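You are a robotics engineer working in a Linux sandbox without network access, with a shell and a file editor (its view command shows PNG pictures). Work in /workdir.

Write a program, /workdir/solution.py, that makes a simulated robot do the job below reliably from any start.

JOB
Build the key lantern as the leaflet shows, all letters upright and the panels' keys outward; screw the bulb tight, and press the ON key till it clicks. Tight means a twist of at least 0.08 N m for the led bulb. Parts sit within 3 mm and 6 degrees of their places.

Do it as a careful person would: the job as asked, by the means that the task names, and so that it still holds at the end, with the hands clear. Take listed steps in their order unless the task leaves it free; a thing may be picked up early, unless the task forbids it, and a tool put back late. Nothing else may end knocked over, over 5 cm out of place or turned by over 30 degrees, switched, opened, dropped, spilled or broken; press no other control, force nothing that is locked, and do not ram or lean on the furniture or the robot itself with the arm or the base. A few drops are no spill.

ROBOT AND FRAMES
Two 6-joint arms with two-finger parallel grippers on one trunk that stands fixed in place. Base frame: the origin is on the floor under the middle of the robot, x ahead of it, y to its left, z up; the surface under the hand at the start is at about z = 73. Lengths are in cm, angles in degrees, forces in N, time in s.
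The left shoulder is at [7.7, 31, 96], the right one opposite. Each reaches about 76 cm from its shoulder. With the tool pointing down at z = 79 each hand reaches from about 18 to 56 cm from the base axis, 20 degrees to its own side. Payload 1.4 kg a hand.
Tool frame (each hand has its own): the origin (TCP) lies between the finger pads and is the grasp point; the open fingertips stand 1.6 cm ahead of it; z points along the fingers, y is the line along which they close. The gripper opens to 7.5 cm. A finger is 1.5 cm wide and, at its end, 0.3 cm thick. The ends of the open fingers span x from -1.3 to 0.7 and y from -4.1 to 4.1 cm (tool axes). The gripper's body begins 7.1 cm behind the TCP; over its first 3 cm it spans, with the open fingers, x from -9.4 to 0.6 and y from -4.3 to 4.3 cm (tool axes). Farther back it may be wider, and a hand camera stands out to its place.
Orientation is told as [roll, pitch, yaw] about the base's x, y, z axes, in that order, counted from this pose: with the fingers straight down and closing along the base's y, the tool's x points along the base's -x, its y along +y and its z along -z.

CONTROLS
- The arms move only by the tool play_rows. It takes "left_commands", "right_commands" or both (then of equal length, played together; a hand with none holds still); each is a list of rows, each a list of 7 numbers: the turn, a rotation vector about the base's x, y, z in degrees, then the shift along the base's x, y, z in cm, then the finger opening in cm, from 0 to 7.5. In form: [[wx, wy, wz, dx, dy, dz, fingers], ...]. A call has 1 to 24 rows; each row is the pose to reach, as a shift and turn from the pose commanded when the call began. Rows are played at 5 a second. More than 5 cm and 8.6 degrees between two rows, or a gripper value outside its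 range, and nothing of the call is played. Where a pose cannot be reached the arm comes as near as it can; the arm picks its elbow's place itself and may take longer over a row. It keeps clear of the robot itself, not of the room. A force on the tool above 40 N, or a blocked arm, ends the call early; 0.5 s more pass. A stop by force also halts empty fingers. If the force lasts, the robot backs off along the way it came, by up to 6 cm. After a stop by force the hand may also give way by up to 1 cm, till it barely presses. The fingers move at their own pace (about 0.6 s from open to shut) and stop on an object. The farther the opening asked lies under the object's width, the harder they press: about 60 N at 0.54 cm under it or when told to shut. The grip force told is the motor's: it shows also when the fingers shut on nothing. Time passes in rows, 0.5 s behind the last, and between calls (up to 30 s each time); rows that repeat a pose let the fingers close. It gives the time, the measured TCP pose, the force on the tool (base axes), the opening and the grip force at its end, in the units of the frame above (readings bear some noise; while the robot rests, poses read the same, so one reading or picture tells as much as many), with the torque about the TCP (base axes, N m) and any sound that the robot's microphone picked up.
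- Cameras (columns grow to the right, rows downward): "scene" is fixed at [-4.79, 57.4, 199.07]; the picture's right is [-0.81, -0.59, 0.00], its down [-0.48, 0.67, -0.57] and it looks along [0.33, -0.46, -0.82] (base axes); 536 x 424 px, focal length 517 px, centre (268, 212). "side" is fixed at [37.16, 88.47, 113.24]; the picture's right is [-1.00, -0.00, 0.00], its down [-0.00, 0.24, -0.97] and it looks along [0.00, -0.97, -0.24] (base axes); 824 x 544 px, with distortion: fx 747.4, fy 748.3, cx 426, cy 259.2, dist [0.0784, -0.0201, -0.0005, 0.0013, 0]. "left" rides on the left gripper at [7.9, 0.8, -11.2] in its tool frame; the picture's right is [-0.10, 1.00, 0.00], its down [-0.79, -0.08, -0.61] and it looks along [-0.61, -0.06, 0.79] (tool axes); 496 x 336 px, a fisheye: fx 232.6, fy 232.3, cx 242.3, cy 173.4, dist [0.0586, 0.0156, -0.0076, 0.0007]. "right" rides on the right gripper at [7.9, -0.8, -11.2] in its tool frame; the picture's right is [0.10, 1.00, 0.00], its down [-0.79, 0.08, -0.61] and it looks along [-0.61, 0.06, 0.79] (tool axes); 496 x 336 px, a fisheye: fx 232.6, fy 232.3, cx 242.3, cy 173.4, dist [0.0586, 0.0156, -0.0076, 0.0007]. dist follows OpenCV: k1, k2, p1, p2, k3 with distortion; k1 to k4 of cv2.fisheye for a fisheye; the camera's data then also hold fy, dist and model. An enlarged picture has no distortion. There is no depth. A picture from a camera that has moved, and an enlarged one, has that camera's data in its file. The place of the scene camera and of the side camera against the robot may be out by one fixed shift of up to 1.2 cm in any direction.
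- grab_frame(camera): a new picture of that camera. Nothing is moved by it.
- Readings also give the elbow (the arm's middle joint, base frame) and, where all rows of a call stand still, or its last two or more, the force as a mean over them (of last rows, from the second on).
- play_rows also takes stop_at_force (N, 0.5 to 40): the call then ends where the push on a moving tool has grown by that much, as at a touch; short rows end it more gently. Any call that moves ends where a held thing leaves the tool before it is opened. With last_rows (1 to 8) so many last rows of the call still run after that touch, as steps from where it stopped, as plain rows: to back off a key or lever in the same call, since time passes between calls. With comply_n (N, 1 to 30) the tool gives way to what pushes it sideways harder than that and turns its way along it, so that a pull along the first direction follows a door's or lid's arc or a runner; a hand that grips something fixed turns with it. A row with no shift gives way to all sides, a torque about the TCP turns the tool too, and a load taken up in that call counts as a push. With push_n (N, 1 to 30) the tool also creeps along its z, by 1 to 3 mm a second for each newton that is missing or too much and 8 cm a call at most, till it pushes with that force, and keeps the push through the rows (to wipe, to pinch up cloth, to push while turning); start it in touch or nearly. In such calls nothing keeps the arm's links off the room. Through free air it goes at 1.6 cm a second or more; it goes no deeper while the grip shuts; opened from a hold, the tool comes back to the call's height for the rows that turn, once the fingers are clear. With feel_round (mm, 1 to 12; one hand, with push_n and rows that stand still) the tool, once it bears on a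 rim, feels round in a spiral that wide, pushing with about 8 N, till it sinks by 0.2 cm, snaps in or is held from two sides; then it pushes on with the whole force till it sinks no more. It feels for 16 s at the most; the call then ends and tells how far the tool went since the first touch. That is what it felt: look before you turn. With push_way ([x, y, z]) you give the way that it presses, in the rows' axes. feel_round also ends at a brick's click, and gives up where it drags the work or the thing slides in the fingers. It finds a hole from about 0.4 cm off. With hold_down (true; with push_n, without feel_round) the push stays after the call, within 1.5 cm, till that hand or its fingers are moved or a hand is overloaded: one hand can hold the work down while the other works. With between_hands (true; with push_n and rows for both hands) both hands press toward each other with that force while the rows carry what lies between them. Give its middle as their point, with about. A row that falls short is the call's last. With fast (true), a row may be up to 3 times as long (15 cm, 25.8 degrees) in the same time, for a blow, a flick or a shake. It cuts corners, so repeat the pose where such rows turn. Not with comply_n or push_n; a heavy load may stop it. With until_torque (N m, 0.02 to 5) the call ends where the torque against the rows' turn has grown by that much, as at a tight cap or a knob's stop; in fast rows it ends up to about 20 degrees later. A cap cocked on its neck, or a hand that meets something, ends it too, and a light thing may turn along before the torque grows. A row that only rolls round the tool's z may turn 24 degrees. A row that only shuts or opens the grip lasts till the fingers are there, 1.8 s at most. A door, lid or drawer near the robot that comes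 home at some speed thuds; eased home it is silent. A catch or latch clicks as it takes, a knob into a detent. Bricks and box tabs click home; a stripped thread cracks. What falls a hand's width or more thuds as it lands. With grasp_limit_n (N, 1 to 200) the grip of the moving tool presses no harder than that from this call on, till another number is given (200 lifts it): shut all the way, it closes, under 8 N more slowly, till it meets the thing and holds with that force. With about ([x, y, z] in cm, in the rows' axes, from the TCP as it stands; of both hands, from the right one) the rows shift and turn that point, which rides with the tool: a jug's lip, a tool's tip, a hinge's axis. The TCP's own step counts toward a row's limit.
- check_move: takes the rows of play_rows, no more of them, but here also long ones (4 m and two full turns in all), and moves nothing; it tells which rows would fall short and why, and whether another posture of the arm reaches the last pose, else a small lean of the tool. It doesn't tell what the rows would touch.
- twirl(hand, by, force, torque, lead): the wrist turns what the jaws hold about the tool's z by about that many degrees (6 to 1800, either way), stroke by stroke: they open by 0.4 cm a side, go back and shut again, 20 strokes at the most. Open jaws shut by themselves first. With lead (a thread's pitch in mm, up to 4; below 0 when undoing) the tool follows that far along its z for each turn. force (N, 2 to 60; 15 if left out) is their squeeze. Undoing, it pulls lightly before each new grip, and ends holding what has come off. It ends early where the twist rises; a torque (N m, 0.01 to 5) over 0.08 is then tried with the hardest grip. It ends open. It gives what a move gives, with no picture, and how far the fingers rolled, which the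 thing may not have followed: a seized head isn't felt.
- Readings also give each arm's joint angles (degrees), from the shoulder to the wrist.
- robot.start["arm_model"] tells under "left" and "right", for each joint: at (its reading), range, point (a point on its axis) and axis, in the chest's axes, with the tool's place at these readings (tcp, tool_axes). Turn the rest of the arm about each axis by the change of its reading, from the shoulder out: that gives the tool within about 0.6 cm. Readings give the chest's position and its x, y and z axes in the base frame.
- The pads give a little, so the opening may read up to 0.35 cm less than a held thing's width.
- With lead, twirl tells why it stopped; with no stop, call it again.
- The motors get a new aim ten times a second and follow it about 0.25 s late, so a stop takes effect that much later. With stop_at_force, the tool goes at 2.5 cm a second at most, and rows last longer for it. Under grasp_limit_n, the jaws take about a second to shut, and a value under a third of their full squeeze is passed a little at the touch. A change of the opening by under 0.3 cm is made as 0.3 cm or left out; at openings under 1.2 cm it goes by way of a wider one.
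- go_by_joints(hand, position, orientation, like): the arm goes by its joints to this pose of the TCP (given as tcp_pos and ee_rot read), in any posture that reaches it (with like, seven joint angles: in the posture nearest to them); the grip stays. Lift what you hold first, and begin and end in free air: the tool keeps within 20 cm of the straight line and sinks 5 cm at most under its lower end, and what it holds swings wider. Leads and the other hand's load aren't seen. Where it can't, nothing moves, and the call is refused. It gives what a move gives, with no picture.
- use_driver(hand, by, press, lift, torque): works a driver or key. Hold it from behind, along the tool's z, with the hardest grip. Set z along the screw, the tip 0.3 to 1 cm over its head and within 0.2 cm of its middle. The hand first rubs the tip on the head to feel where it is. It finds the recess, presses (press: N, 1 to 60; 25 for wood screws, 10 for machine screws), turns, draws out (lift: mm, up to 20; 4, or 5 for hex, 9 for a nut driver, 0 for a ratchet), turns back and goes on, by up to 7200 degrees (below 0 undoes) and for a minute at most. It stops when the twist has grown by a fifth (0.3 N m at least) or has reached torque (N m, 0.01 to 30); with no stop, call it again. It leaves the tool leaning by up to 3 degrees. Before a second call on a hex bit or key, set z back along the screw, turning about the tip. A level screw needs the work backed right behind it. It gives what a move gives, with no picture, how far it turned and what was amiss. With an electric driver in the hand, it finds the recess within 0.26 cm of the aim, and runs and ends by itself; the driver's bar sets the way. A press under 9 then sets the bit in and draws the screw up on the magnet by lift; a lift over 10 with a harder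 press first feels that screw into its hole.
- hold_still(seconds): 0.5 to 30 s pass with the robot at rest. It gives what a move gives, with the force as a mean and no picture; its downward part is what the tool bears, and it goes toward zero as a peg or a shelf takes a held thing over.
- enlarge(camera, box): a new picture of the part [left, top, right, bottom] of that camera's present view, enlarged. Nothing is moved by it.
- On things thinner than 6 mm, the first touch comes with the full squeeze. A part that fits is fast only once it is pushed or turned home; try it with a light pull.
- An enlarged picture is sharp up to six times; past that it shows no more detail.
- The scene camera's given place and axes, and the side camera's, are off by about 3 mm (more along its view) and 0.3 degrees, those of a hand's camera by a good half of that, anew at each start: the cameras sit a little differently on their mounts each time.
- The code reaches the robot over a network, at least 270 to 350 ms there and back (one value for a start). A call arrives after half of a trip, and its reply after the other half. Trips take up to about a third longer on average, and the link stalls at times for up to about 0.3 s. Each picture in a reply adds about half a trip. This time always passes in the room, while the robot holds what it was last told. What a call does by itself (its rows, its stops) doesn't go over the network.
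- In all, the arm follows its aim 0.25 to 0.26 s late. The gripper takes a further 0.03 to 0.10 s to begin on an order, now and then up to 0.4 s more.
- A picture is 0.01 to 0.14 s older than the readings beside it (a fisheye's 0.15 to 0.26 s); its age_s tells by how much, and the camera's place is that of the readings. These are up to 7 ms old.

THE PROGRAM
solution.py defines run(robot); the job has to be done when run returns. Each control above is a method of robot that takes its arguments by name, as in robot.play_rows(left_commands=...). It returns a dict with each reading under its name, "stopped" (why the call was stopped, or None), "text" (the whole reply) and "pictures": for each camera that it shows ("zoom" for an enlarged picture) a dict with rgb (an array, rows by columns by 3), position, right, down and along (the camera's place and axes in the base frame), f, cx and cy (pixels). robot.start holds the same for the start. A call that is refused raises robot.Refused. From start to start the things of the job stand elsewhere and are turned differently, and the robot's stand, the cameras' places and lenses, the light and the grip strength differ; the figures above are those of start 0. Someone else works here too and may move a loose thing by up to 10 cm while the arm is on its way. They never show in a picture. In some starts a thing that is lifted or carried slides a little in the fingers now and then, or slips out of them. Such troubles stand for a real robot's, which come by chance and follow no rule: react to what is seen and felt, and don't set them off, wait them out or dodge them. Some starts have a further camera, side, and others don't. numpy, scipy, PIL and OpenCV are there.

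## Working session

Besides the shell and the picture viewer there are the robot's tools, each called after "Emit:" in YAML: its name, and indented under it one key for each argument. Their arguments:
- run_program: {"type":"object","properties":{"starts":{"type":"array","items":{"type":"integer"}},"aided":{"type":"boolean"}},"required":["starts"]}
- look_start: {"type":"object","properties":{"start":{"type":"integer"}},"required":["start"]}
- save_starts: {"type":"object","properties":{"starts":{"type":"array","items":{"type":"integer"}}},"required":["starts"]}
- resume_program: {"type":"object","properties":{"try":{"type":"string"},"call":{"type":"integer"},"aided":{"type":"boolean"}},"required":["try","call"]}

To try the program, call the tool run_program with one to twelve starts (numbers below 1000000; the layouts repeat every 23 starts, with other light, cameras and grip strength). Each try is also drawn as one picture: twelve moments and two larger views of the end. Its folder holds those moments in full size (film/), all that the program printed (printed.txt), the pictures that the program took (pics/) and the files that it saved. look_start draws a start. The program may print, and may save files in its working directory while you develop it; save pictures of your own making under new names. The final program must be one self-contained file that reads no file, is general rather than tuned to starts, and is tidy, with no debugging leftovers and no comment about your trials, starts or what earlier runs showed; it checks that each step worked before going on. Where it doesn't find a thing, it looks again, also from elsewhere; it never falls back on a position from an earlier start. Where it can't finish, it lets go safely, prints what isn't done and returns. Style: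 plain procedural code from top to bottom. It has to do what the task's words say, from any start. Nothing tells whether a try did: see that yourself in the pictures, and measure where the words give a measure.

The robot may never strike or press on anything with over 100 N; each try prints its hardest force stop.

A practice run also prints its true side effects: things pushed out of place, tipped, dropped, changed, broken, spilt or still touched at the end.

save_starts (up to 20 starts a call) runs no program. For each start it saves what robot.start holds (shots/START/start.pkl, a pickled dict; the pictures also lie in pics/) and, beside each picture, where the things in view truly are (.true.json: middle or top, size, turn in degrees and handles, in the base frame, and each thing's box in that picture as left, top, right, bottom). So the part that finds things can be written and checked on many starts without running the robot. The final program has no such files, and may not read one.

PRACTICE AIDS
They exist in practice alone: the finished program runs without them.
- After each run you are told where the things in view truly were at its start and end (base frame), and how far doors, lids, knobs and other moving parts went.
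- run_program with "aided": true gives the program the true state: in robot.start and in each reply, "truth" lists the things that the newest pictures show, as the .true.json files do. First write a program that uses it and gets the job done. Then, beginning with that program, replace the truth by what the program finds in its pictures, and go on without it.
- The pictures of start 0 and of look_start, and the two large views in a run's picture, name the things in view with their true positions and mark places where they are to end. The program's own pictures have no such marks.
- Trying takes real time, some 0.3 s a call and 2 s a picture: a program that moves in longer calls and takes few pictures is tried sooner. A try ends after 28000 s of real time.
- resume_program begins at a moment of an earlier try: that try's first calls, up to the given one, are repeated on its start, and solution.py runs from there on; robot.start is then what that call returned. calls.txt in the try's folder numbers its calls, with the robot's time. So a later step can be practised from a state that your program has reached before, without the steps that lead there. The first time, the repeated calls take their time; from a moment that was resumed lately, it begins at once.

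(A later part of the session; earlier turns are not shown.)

```bash
cd /workdir; cat src/30_kinematics* src/40_belief* src/50_motion*
```

```text
# ---------------------------------------------------------------- the arms' build (the right mirrors the left)

LOWEST = np.array([-148, -88, 2, -88, 2, -118.0])
HIGHEST = np.array([173, 118, 175, 88, 178, 118.0])
UPPER_ARM, FOREARM, WRIST, TOOL = 26.4, (24.5, 6.0), 7.4, np.array([4.4, 0, 16.63])
SHOULDER = np.array([6, 30, 96.0])
STIFFNESS = np.array([80, 80, 80, 10, 10, 10.0])  # N m per radian
MIRROR = {"left": np.eye(4), "right": np.diag([1.0, -1, 1, 1])}


def links(hand, joints):
    """The poses of upper arm, forearm, wrist and tool."""
    q = np.moveaxis(np.asarray(joints, float), -1, 0)
    upper = shift(*SHOULDER) @ turn(z=-q[0]) @ shift(2) @ turn(y=q[1])
    fore = upper @ shift(z=UPPER_ARM) @ turn(y=q[2] - 90)
    wrist = fore @ shift(FOREARM[0], 0, FOREARM[1]) @ turn(y=q[3] - 90)
    tool = wrist @ shift(z=-WRIST) @ turn(x=q[4] - 90) @ turn(z=q[5]) @ DOWN @ shift(*TOOL)
    return [MIRROR[hand] @ link @ MIRROR[hand] for link in (upper, fore, wrist, tool)]


def forward(hand, joints):
    return links(hand, joints)[-1]


def backward(hand, poses):
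    """The joint angles for tool poses, and the room left before the arm is stretched (about in degrees)."""
    poses = MIRROR[hand] @ poses @ MIRROR[hand]
    axes = poses[..., :3, :3]
    x, y, z = np.moveaxis(poses[..., :3, 3] - axes @ TOOL - SHOULDER, -1, 0)
    heading = np.arctan2(y, x)
    cos, sin = np.cos(heading)[..., None], np.sin(heading)[..., None]
    ahead, aside = cos * axes[..., 0, :] + sin * axes[..., 1, :], cos * axes[..., 1, :] - sin * axes[..., 0, :]
    pitch = np.arctan2(-ahead[..., 2], -axes[..., 2, 2])
    out, up = np.hypot(x, y) - 2 + WRIST * np.sin(pitch), z + WRIST * np.cos(pitch)
    reach, fore = np.hypot(out, up), np.hypot(*FOREARM)
    bend = np.arccos(np.clip((reach ** 2 - UPPER_ARM ** 2 - fore ** 2) / (2 * UPPER_ARM * fore), -1, 1))
    shoulder = np.arctan2(out, up) - np.arctan2(fore * np.sin(bend), UPPER_ARM + fore * np.cos(bend))
    elbow = bend + np.arctan2(FOREARM[1], FOREARM[0])
    joints = [-heading, shoulder, elbow, pitch + np.pi - shoulder - elbow, np.arccos(np.clip(-aside[..., 2], -1, 1)),
              np.arctan2(-aside[..., 0], aside[..., 1])]
    return np.degrees(np.stack(joints, -1)), 6 * (UPPER_ARM + fore - reach)


def jacobian(hand, joints):
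    """The tool's twist in the base frame, about the base's origin, per degree of each joint."""
    poses = forward(hand, joints + np.r_[np.zeros((1, 6)), 0.001 * np.eye(6)])
    steps = poses[1:] @ inverse(poses[0])
    return np.c_[np.radians(turn_of(steps)), steps[:, :3, 3]].T / 0.001


def gravity(joints):
    """How the arm's weight loads each joint, roughly."""
    upper, fore, wrist = np.sin(np.radians(np.cumsum(joints[..., 1:4], -1) - (0, 13.8, 0))).T
    loads = np.zeros(np.shape(joints))
    loads[..., 3] = 0.15 * wrist * np.sin(np.radians(joints[..., 4]))
    loads[..., 2] = loads[..., 3] + 0.45 * fore
    loads[..., 1] = loads[..., 2] + 0.8 * upper
    return loads


# Balls that fill the arm, as (x, y, z, radius) in the frame of their link.
FINGER_BALLS = np.array([(x, radius, z, radius) for z, radius, row in (
    (1.42, 0.18, (-0.28, 0.1, 0.48)), (0.8, 0.28, (-0.85, -0.25, 0.38)), (0, 0.38, (-1.5, -0.6, 0.28)),
    (-1, 0.6, (-2.3, -1.1, 0.05)), (-2.2, 0.87, (-3.3, -1.8, -0.2)), (-3.6, 1.15, (-5.5, -3, -0.5)),
    (-5, 1.35, (-8.2, -5.7, -3.2, -0.7))) for x in row])
LINK_BALLS = [np.array(balls, float) for balls in (
    [(0, 0, z, 5) for z in (12, 19, 26)],
    [(x, 0, 6, 4.5) for x in (4, 10, 16)] + [(21, 0, 3, 4.5)],
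    [(0, 0, 0, 4.5), (0, 0, -7.4, 4), (4.5, 0, -7.4, 3.4), (7, 0, -7.4, 3.4), (0, 0, -4, 4)],
    [(x, y, -6.6, 1.35) for x in (-8.2, -5.7, -3.2, -0.7) for y in (-3.1, -1, 1, 3.1)]
    + [(-4.4, 0, -10, 3.3), (-4.4, 0, -13, 3.3), (-8.3, 0, -9, 1.8), (9, 0, -12.5, 2.6)]
    + [(x, 0, -12.3, 1.1) for x in (0, 2, 4, 6)])]


def hand_balls(opening):
    return np.concatenate(LINK_BALLS[3:] + [(FINGER_BALLS + (0, opening / 2, 0, 0)) * (1, side, 1, 1) for side in (-1, 1)])

# ---------------------------------------------------------------- what the robot believes
# Each node has a pose on its parent (None is the room, and a hand's name its tool). The filter's state holds
# a twist for each node and, for each arm, the errors of its joints (offset, sag under weight, slack) and
# a shift of the whole arm.

CAMERAS = {hand: f"{hand} camera" for hand in HANDS}
SLOTS = {hand: slice(21 * i, 21 * i + 21) for i, hand in enumerate(HANDS)}
SLOTS.update({name: slice(42 + 6 * i, 48 + 6 * i) for i, name in enumerate([*CAMERAS.values(), *SHAPES])})
SIZE = 42 + 6 * (len(SLOTS) - 2)
SLACK = np.array([0.17, 0.16, 0.16, 0.26, 0.24, 0.24])
BACKLASH = np.array([0.12, 0.08, 0.04, 0.02, 0.09, 0.07])

world = SimpleNamespace(robot=None, poses={}, parents={}, errors={}, covariance=None, arms={}, placed={}, notes={})


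def joint_error(hand, joints):
    """What the true joint angles have over their readings, backlash aside."""
    offset, sag, slack = world.errors[hand][:18].reshape(3, 6)
    return offset + sag * gravity(joints) + slack


def joints_now(hand):
    arm = world.arms[hand]
    return arm.read + joint_error(hand, arm.read) - arm.side * BACKLASH


def base_of(hand):
    return shift(*world.errors[hand][18:])


def tool_at(hand, joints):
    return base_of(hand) @ forward(hand, joints)


def where(name):
    """The pose of a node or a tool in the base frame."""
    if name is None:
        return np.eye(4)
    if name in HANDS:
        return tool_at(name, joints_now(name))
    return where(world.parents[name]) @ world.poses[name]


def sensitivity(name):
    """How the filter's state moves a node, as a twist in the base frame."""
    if name is not None and name not in HANDS:
        matrix = sensitivity(world.parents[name])
        matrix[:, SLOTS[name]] = adjoint(where(name))
        return matrix
    matrix = np.zeros((6, SIZE))
    if name in HANDS:
        moves = adjoint(base_of(name)) @ jacobian(name, joints_now(name))
        matrix[:, SLOTS[name]] = np.c_[moves, moves * gravity(world.arms[name].read), moves, np.eye(6)[:, 3:]]
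    return matrix


def relative_sensitivity(name, other):
    """How the filter's state moves a node against another, as a twist in the node's own frame."""
    return adjoint(inverse(where(name))) @ (sensitivity(name) - sensitivity(other))


def correct(change):
    for hand in HANDS:
        world.errors[hand] = world.errors[hand] + change[SLOTS[hand]]
    for name in world.poses:
        world.poses[name] = world.poses[name] @ twisted(change[SLOTS[name]])


def observe(rows, misfit, noise):
    """Updates the filter with a linear measurement."""
    gain = world.covariance @ rows.T @ np.linalg.inv(rows @ world.covariance @ rows.T + np.diag(np.square(noise)))
    world.covariance = world.covariance - gain @ rows @ world.covariance
    correct(gain @ misfit)


def loosen(name, angle, length, frame=None):
    """Adds doubt to a node's pose, about the axes of a frame (by default the base's axes at the node)."""
    pose = where(name)
    to_own = adjoint(inverse(pose) @ (shift(*pose[:3, 3]) if frame is None else frame))
    spread = np.r_[np.radians(angle) * np.ones(3), length * np.ones(3)]
    world.covariance[SLOTS[name], SLOTS[name]] += to_own * spread ** 2 @ to_own.T


def assume(name, parent, pose, angle, length, frame=None):
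    """Starts a node afresh at a pose on its parent."""
    world.parents[name], world.poses[name] = parent, pose
    world.covariance[SLOTS[name], :] = world.covariance[:, SLOTS[name]] = 0
    loosen(name, angle, length, frame)


def forget(name):
    world.poses.pop(name, None)
    world.parents.pop(name, None)


def children(name):
    return [child for child in world.poses if world.parents[child] == name and child in SHAPES]


def known(name):
    return name is None or name in HANDS or name in world.poses and known(world.parents[name])


def things():
    return [name for name in SHAPES if known(name)]


def middle_of(name):
    bounds = np.array(SHAPES[name]["bounds"])
    return carry(where(name), [(bounds[:, :3] + bounds[:, 3:6]).max(0) / 2 + (bounds[:, :3] - bounds[:, 3:6]).min(0) / 2])[0]


def size_of(name):
    """The radius of a ball round a thing."""
    return norm(carry(where(name), skin(SHAPES[name]["bounds"])) - middle_of(name), axis=1).max()


def snapshot():
    return dict(world.poses), dict(world.parents), dict(world.errors), world.covariance.copy()


def restore(saved):
    world.poses, world.parents, world.errors, world.covariance = (item.copy() for item in saved)


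def renew_slack(hand, travel):
    """A joint that has travelled takes up its slack anew."""
    kept = np.exp(-travel / 12)
    world.errors[hand] = world.errors[hand] * np.r_[np.ones(12), kept, np.ones(3)]
    scale, index = np.ones(SIZE), np.arange(SIZE)[SLOTS[hand]][12:18]
    scale[index] = kept
    world.covariance *= np.outer(scale, scale)
    world.covariance[index, index] += (1 - kept ** 2) * SLACK ** 2

# ---------------------------------------------------------------- keeping clear

ROOM = [(shift(), bounds) for bounds in (  # the table, the robot's trunk, its mast and its arms' feet
    (60, 0, TABLE - 10, 45, 100, 10, 0), (0, 0, 43, 18.5, 46, 43.5, 0), (-4, 0, 140, 0, 0, 60, 7),
    (6, 30, 90, 0, 0, 8, 5.5), (6, -30, 90, 0, 0, 8, 5.5))]
UNSEEN = [(shift(), (50, 0, 82, 25, 70, 9.5, 0))]  # where tall things may stand that have not been found


def load_of(hand):
    """The things that move with a hand."""
    held = children(hand)
    return held + [child for name in held for child in children(name)]


def arm_balls(hand, joints, opening):
    groups = LINK_BALLS[:3] + [hand_balls(opening)]
    centres = [carry(base_of(hand) @ link, balls[:, :3]) for link, balls in zip(links(hand, joints), groups)]
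    return np.concatenate(centres, -2), np.concatenate(groups)[:, 3]


def obstacles(hand, skip=()):
    """All that an arm must not hit: the room, the things and the other arm (with no hand given, neither arm)."""
    items = ROOM + UNSEEN * (not all(map(known, STANDING)))
    for name in things():
        if name not in skip and not (hand and name in load_of(hand)):
            items += [(where(name), bounds) for bounds in SHAPES[name]["bounds"]]
    if hand:
        other = OTHER[hand]
        centres, radii = arm_balls(other, joints_now(other), world.arms[other].width)
        items += [(shift(), (*centre, 0, 0, radius + 3, radius + 3)) for centre, radius in zip(centres, radii) if radius > 1.3]
    return scene_of(items)


def scene_of(items):
    frames, bounds = (np.array(column, float) for column in zip(*items))
    return inverse(frames @ shift(*bounds[:, :3].T)), bounds[:, 3:]


def gaps(points, frame, size):
    """How far points lie outside one bound."""
    over = np.abs(points @ frame[:3, :3].T + frame[:3, 3]) - size[:3]
    x, y, z = np.moveaxis(over, -1, 0)
    flat = np.hypot(np.maximum(x, 0), np.maximum(y, 0)) + np.minimum(np.maximum(x, y), 0) - size[3]
    return np.hypot(np.maximum(flat, 0), np.maximum(z, 0)) + np.minimum(np.maximum(flat, z), 0)


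def clearance(centres, radii, scene, enough=4.0):
    """The least gap between balls (last axis but one) and a scene, up to a gap that is enough."""
    shape, centres = centres.shape[:-1], centres.reshape(-1, 3)
    least, radii = np.full(len(centres), enough), np.broadcast_to(radii, shape).ravel()
    lowest = centres[:, 2] - radii - enough
    for frame, size in zip(*scene):
        middle = -frame[:3, 3] @ frame[:3, :3]
        extent = (size[:3] + (size[3], size[3], 0)) @ np.abs(frame[:3, :3])
        near = np.flatnonzero(lowest < middle[2] + extent[2])
        for axis in (1, 0):
            near = near[np.abs(centres[near, axis] - middle[axis]) < extent[axis] + enough + radii[near]]
        least[near] = np.minimum(least[near], gaps(centres[near], frame, size) - radii[near])
    return least.reshape(shape).min(-1)


def skin(bounds):
    """Points on some bounds."""
    points = []
    for x, y, z, a, b, c, radius in bounds:
        for level in np.linspace(z - c, z + c, 2 + int(c)):
            points.append(circle(radius + a, level, x, y, 8) if radius else around(oblong(2 * a, 2 * b, level, x, y), 1 + int(max(a, b))))
    return np.concatenate(points)


def room_for(hand, joints, scene, opening, load=None):
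    """The clearance of an arm in each posture, with a load given as points in the tool's frame."""
    centres, radii = arm_balls(hand, joints, opening)
    if load is not None:
        centres = np.concatenate([centres, carry(tool_at(hand, joints), load)], -2)
        radii = np.r_[radii, np.zeros(len(load))]
    return clearance(centres, radii, scene)


def reach(hand, poses):
    """The true joint angles for tool poses, and their margin to the arm's limits."""
    joints, stretch = backward(hand, inverse(base_of(hand)) @ poses)
    read = joints - world.errors[hand][:6]
    return joints, np.minimum(np.minimum(read - LOWEST, HIGHEST - read).min(-1), stretch)


# ---------------------------------------------------------------- moving the arms

FRICTION = np.array([0.38, 1.2, 0.85, 0.85, 0.72, 0.75])
WEIGHTS = {"plinth": 4.5, "keycap": 0, "bulb": 0.15, "tube": 0.4, "post": 0.2, "panel": 0.6, "frame": 0.8, "roof": 0.7}


def read_pose(reply, hand):
    axes = Rotation.from_euler("xyz", reply[f"{hand}_ee_rot"], degrees=True).as_matrix()
    pose = shift(*reply[f"{hand}_tcp_pos"])
    pose[:3, :3] = axes
    return pose @ DOWN


def read_joints(reply, hand):
    return (backward(hand, read_pose(reply, hand))[0] + np.delete(reply[f"{hand}_joint angles"], 2)) / 2


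def take_readings(reply):
    for hand, arm in world.arms.items():
        joints = read_joints(reply, hand)
        renew_slack(hand, np.maximum(np.abs(joints - arm.read) - 0.1, 0))
        arm.read, arm.width = joints, reply[f"{hand}_gripper_width"]
    world.notes["reply"] = reply
    world.notes["heard"] += "".join(line for line in reply["text"].splitlines() if line.startswith("heard"))
    return reply["stopped"] or ("out of reach" if "out of reach" in reply["text"] else None)


def take_charge():
    """Makes the commanded poses known again, by commanding the poses that the arms are in."""
    for hand, arm in world.arms.items():
        arm.aim = np.clip(arm.read, LOWEST + 1, HIGHEST - 1)
        pose = forward(hand, arm.aim)
        angles = Rotation.from_matrix((pose @ DOWN)[:3, :3]).as_euler("xyz", degrees=True)
        try:
            take_readings(world.robot.go_by_joints(hand=hand, position=pose[:3, 3].tolist(), orientation=angles.tolist()))
        except world.robot.Refused:
            arm.aim = arm.read


def spaced(hand, corners, length, angle):
    """Postures along a way through corner postures, with steps no longer than given."""
    path = []
    for start, end in zip(corners, corners[1:]):
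        poses = forward(hand, np.linspace(start, end, 7))
        far = norm(np.diff(poses[:, :3, 3], axis=0), axis=1).max() / length
        turned = norm(turn_of(poses[1:] @ inverse(poses[:-1])), axis=1).max() / angle
        path += list(np.linspace(start, end, 2 + int(6 * max(far, turned)))[1:])


def play(hand, aims, opening=None, **options):
    """Commands joint angles, one set a row. Returns why the arm stopped early, if it did."""
    arm = world.arms[hand]
    arm.opening = arm.opening if opening is None else float(np.clip(opening, 0, 7.5))
    path = [arm.aim]
    for aim in np.clip(aims, LOWEST + 0.5, HIGHEST - 0.5):
        path += list(spaced(hand, [path[-1], aim], 4.9, 8.4))
    for first in range(1, len(path), 24):
        start, poses = forward(hand, arm.aim), forward(hand, path[first:first + 24])
        rows = np.c_[turn_of(poses @ inverse(start)), poses[:, :3, 3] - start[:3, 3], np.full(len(poses), arm.opening)]
        stopped = take_readings(world.robot.play_rows(**{f"{hand}_commands": rows.tolist()}, **options))
        arm.aim = path[first:first + 24][-1]
        if stopped:
            take_charge()
            return stopped
    return None


def aims_for(hand, path):
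    """The commands that take the true joints along a path: ahead of it by each moving joint's friction."""
    arm = world.arms[hand]
    path = np.asarray(path, float)
    aims, push, last = [], np.zeros(6), joints_now(hand)
    for joints in path:
        moving = np.abs(joints - last) > 0.12
        push, last = np.where(moving, np.sign(joints - last), push), np.where(moving, joints, last)
        arm.side = np.where(push == 0, arm.side, push)
        lag = np.where(push > 0, arm.lag[0], np.where(push < 0, arm.lag[1], arm.lag.mean(0)))
        aims.append(joints - joint_error(hand, joints) + arm.side * BACKLASH + lag)
    return np.array(aims)


def give(hand, joints, force, point):
    """How far each joint gives while the tool exerts a force at a point."""
    moves = jacobian(hand, joints)
    return np.degrees(np.degrees(force @ (moves[3:] + np.cross(moves[:3].T, point).T)) / 100 / STIFFNESS)


def bearing(hand, joints):
    """How far each joint gives under what the hand holds."""
    return sum((give(hand, joints, np.array([0, 0, WEIGHTS[kind(name)]]), carry(
        tool_at(hand, joints) @ inverse(where(hand)), [middle_of(name)])[0]) for name in children(hand)), np.zeros(6))


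def drive(hand, path, opening=None, learn=False):
    """Moves along a path of true joint angles in free air. Slow moves teach the joints' friction."""
    arm, asked = world.arms[hand], np.abs(path[-1] - joints_now(hand))
    loads = np.linspace(bearing(hand, path[0]), bearing(hand, path[-1]), len(path))
    stopped = play(hand, aims_for(hand, path) + loads, opening)
    if stopped:
        raise Trouble(f"the {hand} arm was stopped: {stopped}")
    short = arm.side * (path[-1] - joints_now(hand))
    for joint in np.flatnonzero(learn & (asked > 0.3)):
        side, way = arm.side[joint], int(arm.side[joint] < 0)
        lag = side * arm.lag[way, joint] + 0.8 * short[joint] - 0.5 * np.clip(short[joint], -0.35, 0.35)
        arm.lag[way, joint] = side * np.clip(lag, 0.3 * FRICTION[joint], 3 * FRICTION[joint])


def raised(hand, joints, count=120):
    """A posture, and random postures above and behind it."""
    pose, heading = tool_at(hand, joints), turn(z=(1 if hand == "right" else -1) * joints[0])
    up, back, pitch = (random.uniform(0, 1, (count, 3)) * random.uniform(0, 1, (count, 1)) * (24, 16, 40)).T
    poses = shift(*pose[:3, 3]) @ heading @ shift(-back, 0, up) @ turn(y=-pitch) @ inverse(heading) @ shift(*-pose[:3, 3]) @ pose
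    found, margin = reach(hand, poses)
    return np.r_[[joints], found[margin > 2]]


def travel(hand, goal, opening=None):
    """Takes an arm and its load to a posture by a way that keeps clear of everything. Empty fingers move half way."""
    arm, start, scene = world.arms[hand], joints_now(hand), obstacles(hand)
    load = [carry(inverse(where(hand)) @ where(name), skin(SHAPES[name]["bounds"])) for name in load_of(hand)]
    load, opening = (np.concatenate(load), None) if load else (None, opening)
    widths = (arm.width, arm.width if opening is None else opening)
    firsts, lasts = raised(hand, start), raised(hand, goal)
    ways = [(start, start, goal, goal)]
    ways += [(start, firsts[random.integers(len(firsts))], lasts[random.integers(len(lasts))], goal) for _ in range(250)]
    ways.sort(key=lambda way: np.abs(np.diff(way, axis=0) * (1, 1, 1, 0.7, 0.7, 0.5)).max(1).sum())
    ends = [room_for(hand, joints, scene, width, load) for joints, width in zip((start, goal), widths)]
    best = (-np.inf, None)
    for way in ways[:20] + ways[20::4]:
        way = [corner for corner, before in zip(way, (None,) + way) if before is None or (corner != before).any()]
        path = spaced(hand, way, 1.5, 5)
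        steps, half = np.arange(1, len(path) + 1), len(path) // 2
        wanted = np.minimum(np.minimum(ends[0] + 0.3 * steps - 0.4, ends[1] + 0.3 * steps[::-1] - 0.4), 3)
        spare = min((room_for(hand, path[part], scene, width, load) - wanted[part]).min()
                    for part, width in zip((slice(half + 1), slice(half, None)), widths))
        best = max(best, (spare, way), key=lambda item: item[0])
        if spare >= 0:
            break
    if best[0] < -2:
        raise Trouble(f"no clear way for the {hand} arm")
    legs = [spaced(hand, leg, 4.2, 7.3) for leg in zip(best[1], best[1][1:])]
    path = np.concatenate([np.r_[leg, leg[-1:]] for leg in legs])
    half = len(path) // 2 * (abs(widths[0] - widths[1]) > 0.3)
    if half:
        drive(hand, path[:half])
    drive(hand, path[half:], opening)


def straight(hand, pose, step=1.0):
    """Moves the tool to a pose in a straight line."""
    now = where(hand)
    count = 2 + int(max(norm(pose[:3, 3] - now[:3, 3]) / step, norm(turn_of(pose @ inverse(now))) / (3 * step)))
    shares = np.arange(1, count + 1) / count
    path, margin = reach(hand, between(now, pose, 1 - (1 - shares) ** 1.4))
    if margin.min() < 0:
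        raise Trouble(f"the {hand} arm cannot reach")
    drive(hand, path, learn=True)


def lift(hand, height):
    """Raises the tool, as straight as the joints' limits allow."""
    shares = np.linspace(0, 1, 3 + int(height))[1:]
    drive(hand, reach(hand, shift(z=height * (1 - (1 - shares) ** 1.4)) @ where(hand))[0])


def settle(hand, pose, tolerance=0.2):
    """Goes straight to a pose, and on until the readings agree."""
    for _ in range(3):
        straight(hand, pose)
        if norm(where(hand)[:3, 3] - pose[:3, 3]) < tolerance:
            break


def relax(hand):
    """Takes the push off an arm and leaves it where it is."""
    arm = world.arms[hand]
    play(hand, [arm.read + arm.lag.mean(0)] * 2)


def fingers(hand, opening, force=200):
    """Moves the fingers alone, with the arm relaxed, until they are there or press on something."""
    arm = world.arms[hand]
    for _ in range(3):
        play(hand, [arm.read + arm.lag.mean(0)] * 4, opening, grasp_limit_n=force)
        if abs(arm.width - arm.opening) < 0.3 or world.notes["reply"][f"{hand}_grip_force"] > 0.7 * min(force, 30):
            break


def camera_pose(picture):
    pose = shift(*picture["position"])
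    pose[:3, :3] = Rotation.from_matrix(np.array([picture[key] for key in ("right", "down", "along")]).T).as_matrix()
    return pose


def station(hand, far, bearing, pitch, height=98.0):
    """A posture above the table from which the camera looks down and outward."""
    pose = shift(*SHOULDER[:2], height) @ turn(z=bearing) @ shift(far) @ turn(y=-pitch) @ DOWN
    return reach(hand, MIRROR[hand] @ pose @ MIRROR[hand])[0]


def first_doubt(hand):
    """The covariance of an arm's errors. They leave the tool's position nearly right in the middle of its range."""
    joints = station(hand, 40, -10, 0, 80)
    moves = (adjoint(shift(*-forward(hand, joints)[:3, 3])) @ jacobian(hand, joints))[3:]
    ties = np.eye(21)
    ties[18:, :12] = -np.c_[moves, moves * gravity(joints)]
    spread = np.r_[0.7, 0.7, 0.7, 3, 3, 3, np.full(6, 0.7), SLACK, np.full(3, 0.4)]
    return ties * spread ** 2 @ ties.T


def wake_up(robot):
    world.robot, world.covariance = robot, np.zeros((SIZE, SIZE))
    world.notes["heard"] = ""
    for hand in HANDS:
        joints, lens = read_joints(robot.start, hand), robot.start["pictures"][hand]
        mount = inverse(forward(hand, joints)) @ camera_pose(lens)
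        world.arms[hand] = SimpleNamespace(read=joints, aim=joints, side=np.zeros(6), lag=np.array([FRICTION, -FRICTION]),
                                           opening=7.5, width=7.5, mount=mount, lens=lens, table=BRIGHT_TABLE)
        world.errors[hand] = np.zeros(21)
        world.covariance[SLOTS[hand], SLOTS[hand]] = first_doubt(hand)
        assume(CAMERAS[hand], hand, mount, 0.25, 0.16)
    take_charge()
```

```bash
cd /workdir; cat src/60_vision* 
```

```text
# ---------------------------------------------------------------- matching edges

def project(lens, points):
    """Pixels for points in the camera's frame."""
    flat = points[..., :2] / np.maximum(points[..., 2:], 0.1)
    if lens.get("model") == "fisheye":
        radius = norm(points[..., :2], axis=-1, keepdims=True) + 1e-9
        angle = np.arctan2(radius, points[..., 2:])
        flat = points[..., :2] / radius * angle * np.polyval([*lens["dist"][::-1], 1], angle ** 2)
    return flat * (lens["f"], lens.get("fy", lens["f"])) + (lens["cx"], lens["cy"])


def photograph(hand, target=None, radius=None):
    """A picture from a hand's camera: all of its view, or a ball round a target enlarged."""
    arm = world.arms[hand]
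    if target is None:
        picture = world.robot.grab_frame(camera=hand)["pictures"][hand]
    else:
        point, size = carry(inverse(where(CAMERAS[hand])), [target])[0], np.array(arm.lens["rgb"].shape[1::-1])
        half = np.clip(arm.lens["f"] * np.arctan(radius / norm(point)), 42, 130)
        middle = np.clip(project(arm.lens, point), half, size - half)
        picture = world.robot.enlarge(camera=hand, box=np.r_[middle - half, middle + half].tolist())["pictures"]["zoom"]
    seen = backward(hand, camera_pose(picture) @ inverse(arm.mount))[0]
    arm.read = np.where(np.abs(seen - arm.read) < 0.15, (seen + arm.read) / 2, seen)
    image = cv2.GaussianBlur(8 * np.sqrt(picture["rgb"].astype(np.float32) + 4), (0, 0), 1.0)
    return {**picture, "hand": hand, "image": image, "maps": {}}


def outlines(form, eye):
    """The sharp edges of a shape, with the outlines that its round parts show to an eye."""
    lines = list(form["lines"])
    for x, y, r0, z0, r1, z1 in form["cones"]:
        away = eye[:2] - (x, y)
        cosine = (r0 + (r1 - r0) / (z1 - z0) * (eye[2] - z0)) / max(norm(away), 1e-6)
        for side in (-1, 1) * bool(abs(cosine) < 1):
            angle = np.arctan2(away[1], away[0]) + side * np.arccos(cosine)
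            lines.append([(x + r * np.cos(angle), y + r * np.sin(angle), z) for r, z in ((r0, z0), (r1, z1))])
    for radius in form["balls"]:
        share = (radius / norm(eye)) ** 2
        axes = np.linalg.svd(eye[None])[2]
        ring = share * eye + circle(radius * np.sqrt(1 - share), 0, count=36) @ axes[[1, 2, 0]]
        lines += [line for line in wires(ring)["lines"] if line[:, 2].min() > -0.65 * radius]
    return np.array(lines)


def hidden(points, eye, hulls):
    """Which points lie behind or in any of some convex hulls."""
    planes, starts = np.concatenate(hulls), np.cumsum([0] + [len(planes) for planes in hulls[:-1]])
    height = planes[:, :3] @ points.T + planes[:, 3:] + 0.03
    slope = planes[:, :3] @ (eye - points).T
    share = -height / np.where(np.abs(slope) < 1e-9, 1e-9, slope)
    enters = np.maximum.reduceat(np.where(slope < 0, share, 0), starts)
    leaves = np.minimum.reduceat(np.where(slope >= 0, share, 1), starts)
    return (np.maximum(enters, 0) < np.minimum(leaves, 1)).any(0)


def in_sight(hand, points, tool=None, skip=()):
    """Which points are hidden from a hand's camera by no thing and no hand, were the tool at a pose."""
    tool = where(hand) if tool is None else tool
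    eye, clear = (tool @ world.poses[CAMERAS[hand]])[:3, 3], np.ones(len(points), bool)
    blockers = [(tool if each == hand else where(each), hand_hulls(world.arms[each].width), 20) for each in HANDS]
    blockers += [(tool @ inverse(where(hand)) @ where(name) if name in load_of(hand) else where(name),
                  SHAPES[name]["hulls"], 20 if "board" in name else 13) for name in things() if name not in skip]
    for pose, hulls, size in blockers:
        back = inverse(pose)
        near = clear & (norm(np.cross(unit(points - eye), pose[:3, 3] - eye), axis=1) < size)
        if near.any():
            clear[near] = ~hidden(carry(back, points[near]), carry(back, [eye])[0], hulls)
    return clear


def in_camera(view, name):
    return inverse(where(CAMERAS[view["hand"]])) @ where(name)


def edge_samples(view, name):
    """Points along the visible edges of a thing: their places, directions and the length each stands for."""
    pose = in_camera(view, name)
    lines = outlines(SHAPES[name], inverse(pose)[:3, 3])
    ends = project(view, carry(pose, lines.reshape(-1, 3))).reshape(-1, 2, 2)
    pixels = norm(ends[:, 1] - ends[:, 0], axis=1)
    counts = np.clip(np.ceil(pixels / 8), 1, 150).astype(int) * (pixels > 2)
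    index = np.repeat(np.arange(len(lines)), counts)
    shares = (np.arange(len(index)) - np.repeat(np.cumsum(counts) - counts, counts) + 0.5) / counts[index]
    spans = (lines[:, 1] - lines[:, 0])[index]
    points = lines[index, 0] + shares[:, None] * spans
    seen = carry(pose, points)
    at = project(view, seen)
    keep = (seen[:, 2] > 3) & (at > 4).all(1) & (at < np.array(view["rgb"].shape[1::-1]) - 4).all(1)
    keep[keep] = in_sight(view["hand"], carry(where(name), points[keep]))
    return points[keep], unit(spans[keep]), (norm(spans, axis=1) / counts[index])[keep]


def imaged(view, pose, points, directions):
    """Where edge points show, their edges' normals, and how the pixels move with the thing's twist."""
    seen = carry(pose, points)
    at = project(view, seen)
    slopes = np.stack([project(view, seen + 0.001 * axis) - at for axis in pose[:3, :3].T], -1) / 0.001
    along = unit(np.einsum("nij,nj->ni", slopes, directions))
    return at, along[:, ::-1] * (1, -1), np.concatenate([np.cross(points[:, None], slopes), slopes], -1)


def nearest_edges(view, at, normals, span):
    """How far along each normal the likeliest edge lies, and how sure it is."""
    steps, profile = np.arange(-span - 2, span + 3), 0
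    for side in (-1.5, 0, 1.5):
        grid = ((at + side * normals[:, ::-1] * (1, -1))[:, None] + steps[:, None] * normals[:, None] - 0.5).astype(np.float32)
        profile = profile + cv2.remap(view["image"], grid, None, cv2.INTER_LINEAR, borderMode=cv2.BORDER_REPLICATE) / 3
    slope = norm(profile[:, 2:] - profile[:, :-2], axis=2) / 2
    before, here, after = slope[:, :-2], slope[:, 1:-1], slope[:, 2:]
    merit = ((here > before) & (here >= after)) * np.minimum(here, 4) * np.exp(-2 * (steps[2:-2] / span) ** 2)
    best = np.arange(len(at)), merit.argmax(1)
    a, b, c = before[best], here[best], after[best]
    offset = steps[2:-2][best[1]] + np.clip((a - c) / np.minimum(2 * (a - 2 * b + c), -1e-6), -0.5, 0.5)
    return offset, np.clip((b - 0.8) / 1.7, 0, 1) * (merit[best] > 0)


def edge_maps(view, radius):
    """For eight directions, how much of an edge of that direction lies within a radius of each pixel."""
    maps = view["maps"]
    if 0 not in maps:
        x, y = (cv2.Sobel(view["image"], cv2.CV_32F, *order) / 8 for order in ((1, 0), (0, 1)))
        xx, xy, yy = (cv2.GaussianBlur((a * b).sum(2), (0, 0), 1.0) for a, b in ((x, x), (x, y), (y, y)))
        maps[0] = []
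        for angle in np.arange(8) * np.pi / 8:
            across = np.maximum(np.cos(angle) ** 2 * xx + np.sin(2 * angle) * xy + np.sin(angle) ** 2 * yy, 0)
            strength = np.sqrt(across) - 1.3 * np.sqrt(np.maximum(xx + yy - across, 0))
            maps[0].append(np.clip((strength - 0.6) / 2.5, 0, 1).astype(np.float32))
    if radius not in maps:
        box = np.ones((radius + 1, radius + 1), np.uint8)
        maps[radius] = np.array([cv2.blur(cv2.dilate(item, box), box.shape) for item in maps[0]])
    return maps[radius]


def hunt(view, at, normals, motion, covariance):
    """Searches the poses that a covariance allows, from coarse to fine, for the twist that fits edges best."""
    root = np.linalg.cholesky(covariance + 1e-10 * np.eye(6))
    some = random.permutation(len(at))[:300]
    at, moves = at[some], motion[some].reshape(-1, 6) @ root
    _, gains, axes = np.linalg.svd(moves / np.sqrt(len(at)), full_matrices=False)
    if gains[0] < 1.2:
        return np.zeros(6)
    bins = np.round(np.arctan2(normals[some, 1], normals[some, 0]) * 8 / np.pi).astype(int) % 8
    moves, (height, width) = (axes @ moves.T).astype(np.float32), view["image"].shape[:2]
    radius = next((r for r in (2, 4, 8, 16) if np.prod(np.maximum(3 * gains / r, 1)) < 2000), 32)
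    elite, spread = np.zeros((1, 6)), np.full(6, 1.3)
    for radius in [r for r in (32, 16, 8, 4, 2) if r <= radius] + [2]:
        count = 3000 if len(elite) == 1 else 1200
        trials = np.r_[elite, elite[random.integers(len(elite), size=count)] + random.normal(size=(count, 6)) * spread]
        x, y = np.moveaxis((at.astype(np.float32) + (trials.astype(np.float32) @ moves).reshape(len(trials), -1, 2)).astype(np.int32), -1, 0)
        fit = edge_maps(view, radius).ravel()[(bins * height + np.clip(y, 0, height - 1)) * width + np.clip(x, 0, width - 1)]
        elite = trials[np.argsort(0.003 * (trials ** 2).sum(1) - fit.mean(1))[:16]]
        spread = np.minimum(0.45 * radius / gains, 0.6)
    return root @ axes.T @ elite[0]


def match(view, names):
    """Fits things that move together to a picture and updates the filter.

    Returns the share of edges found, and as evidence the length of those found less that of those missed.
    """
    camera, prior = CAMERAS[view["hand"]], world.covariance
    samples = {name: edge_samples(view, name) for name in names}
    if sum(len(points) for points, _, _ in samples.values()) < 15:
        return 0.0, -np.inf
    leader = relative_sensitivity(names[0], camera)
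    doubt = leader @ prior @ leader.T
    moves = [(carry(link, points), directions @ link[:3, :3].T) for name, (points, directions, _) in samples.items()
             for link in [inverse(where(names[0])) @ where(name)]]
    twist = hunt(view, *imaged(view, in_camera(view, names[0]), *map(np.concatenate, zip(*moves))), doubt)
    moved = prior @ leader.T @ np.linalg.solve(doubt + 1e-10 * np.eye(6), twist)
    correct(moved)
    for step, span in enumerate((7, 5, 4, 3, 3)):
        if step in (0, 2):
            samples = {name: edge_samples(view, name) for name in names}
        rows, information, pull, found = [], [], [], []
        for name, (points, directions, lengths) in samples.items():
            if len(points):
                at, normals, motion = imaged(view, in_camera(view, name), points, directions)
                slopes = np.einsum("ni,nij->nj", normals, motion)
                offset, sure = nearest_edges(view, at, normals, span)
                noise = 0.35 ** 2 + 0.018 ** 2 * (slopes[:, 3:] ** 2).sum(1)
                weights = sure * lengths / 1.5 / noise / (1 + offset ** 2 / (noise + (span / 4) ** 2))
                floor = np.eye(6) + (slopes.T * weights @ slopes) * np.r_[np.full(3, 0.001), np.full(3, 0.01)] ** 2
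                information.append(np.linalg.solve(floor, slopes.T * weights @ slopes))
                pull.append(np.linalg.solve(floor, slopes.T @ (weights * offset)))
                rows.append(relative_sensitivity(name, camera))
                found.append(np.c_[sure * np.exp(-offset ** 2 / (2 * noise + 1.5)), lengths])
        if not rows:
            return 0.0, -np.inf
        weighted = np.concatenate([item @ row for item, row in zip(information, rows)])
        gain = prior @ np.concatenate(rows).T
        gain = gain @ np.linalg.inv(np.eye(len(weighted)) + weighted @ gain)
        change = gain @ (np.concatenate(pull) + weighted @ moved) - moved
        correct(change)
        moved = moved + change
    posterior = prior - gain @ weighted @ prior
    world.covariance = (posterior + posterior.T) / 2
    found, lengths = np.concatenate(found).T
    return np.average(found, weights=lengths), (found - 0.45) @ lengths


def confirm(view, names, least=0.4):
    """Matches things and keeps the result only if enough of their edges are there."""
    saved = snapshot()
    quality = match(view, names)[0]
    if quality < least:
        restore(saved)
    return quality >= least


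def refit(view, name, angle, length, frame=None):
    """Matches a thing that may have moved a little, or much more if that fits clearly better. Returns the quality."""
    saved, results = snapshot(), []
    for scale, handicap in ((1, 0), (4, 0.05), (12, 0.08)):
        restore(saved)
        loosen(name, np.minimum(np.multiply(angle, scale), 15), np.multiply(length, scale), frame)
        quality, evidence = match(view, [name])
        if name == "bulb" and not pale_globe(view):
            quality, evidence = 0.0, -100.0
        results.append((evidence - handicap * (abs(evidence) + 5), quality, snapshot(), scale))
    _, quality, best, scale = max(results, key=lambda result: result[0])
    restore(best if quality > 0.45 else saved)
    report("refit", name, view, [quality, float(scale), *[result[0] for result in results]])
    return quality


def go_and_view(hand, target, distance, towards, points, skip=()):
    """Takes a hand's camera to where it sees a target and most of some points, from about one of some directions."""
    count, towards, now = 12000, unit(np.reshape(towards, (-1, 3))), joints_now(hand)
    out = unit(np.resize(towards, (count, 3)) + random.normal(size=(count, 3)) * 0.5)
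    aside = unit(np.cross(out, random.normal(size=(count, 3))))
    rays = shift(*(target + out * distance * random.uniform(0.9, 1.35, (count, 1))).T)
    rays[:, :3, :3] = np.stack([np.cross(out, aside), aside, -out], -1)
    tools = rays @ turn(y=random.uniform(12, 19, count)) @ turn(x=random.uniform(-12, 12, count))
    tools = tools @ shift(*-world.poses[CAMERAS[hand]][:3, 3])
    joints, margin = reach(hand, tools)
    costs = np.degrees(np.arccos((out @ towards.T).max(1))) + 0.25 * np.abs(joints - now).max(1)
    order = np.argsort(costs)
    order = order[margin[order] > 5][:2500]
    order = order[room_for(hand, joints[order], obstacles(hand), 7.5) > 3] if len(order) else order
    if not len(order):
        raise Trouble(f"the {hand} camera finds no place to look from")
    order = np.r_[order[:30], order[30::len(order) // 70 + 1]]
    best = min(order, key=lambda index: costs[index] - 150 * in_sight(hand, points, tools[index], skip).mean())
    travel(hand, joints[best], 7.5)
```

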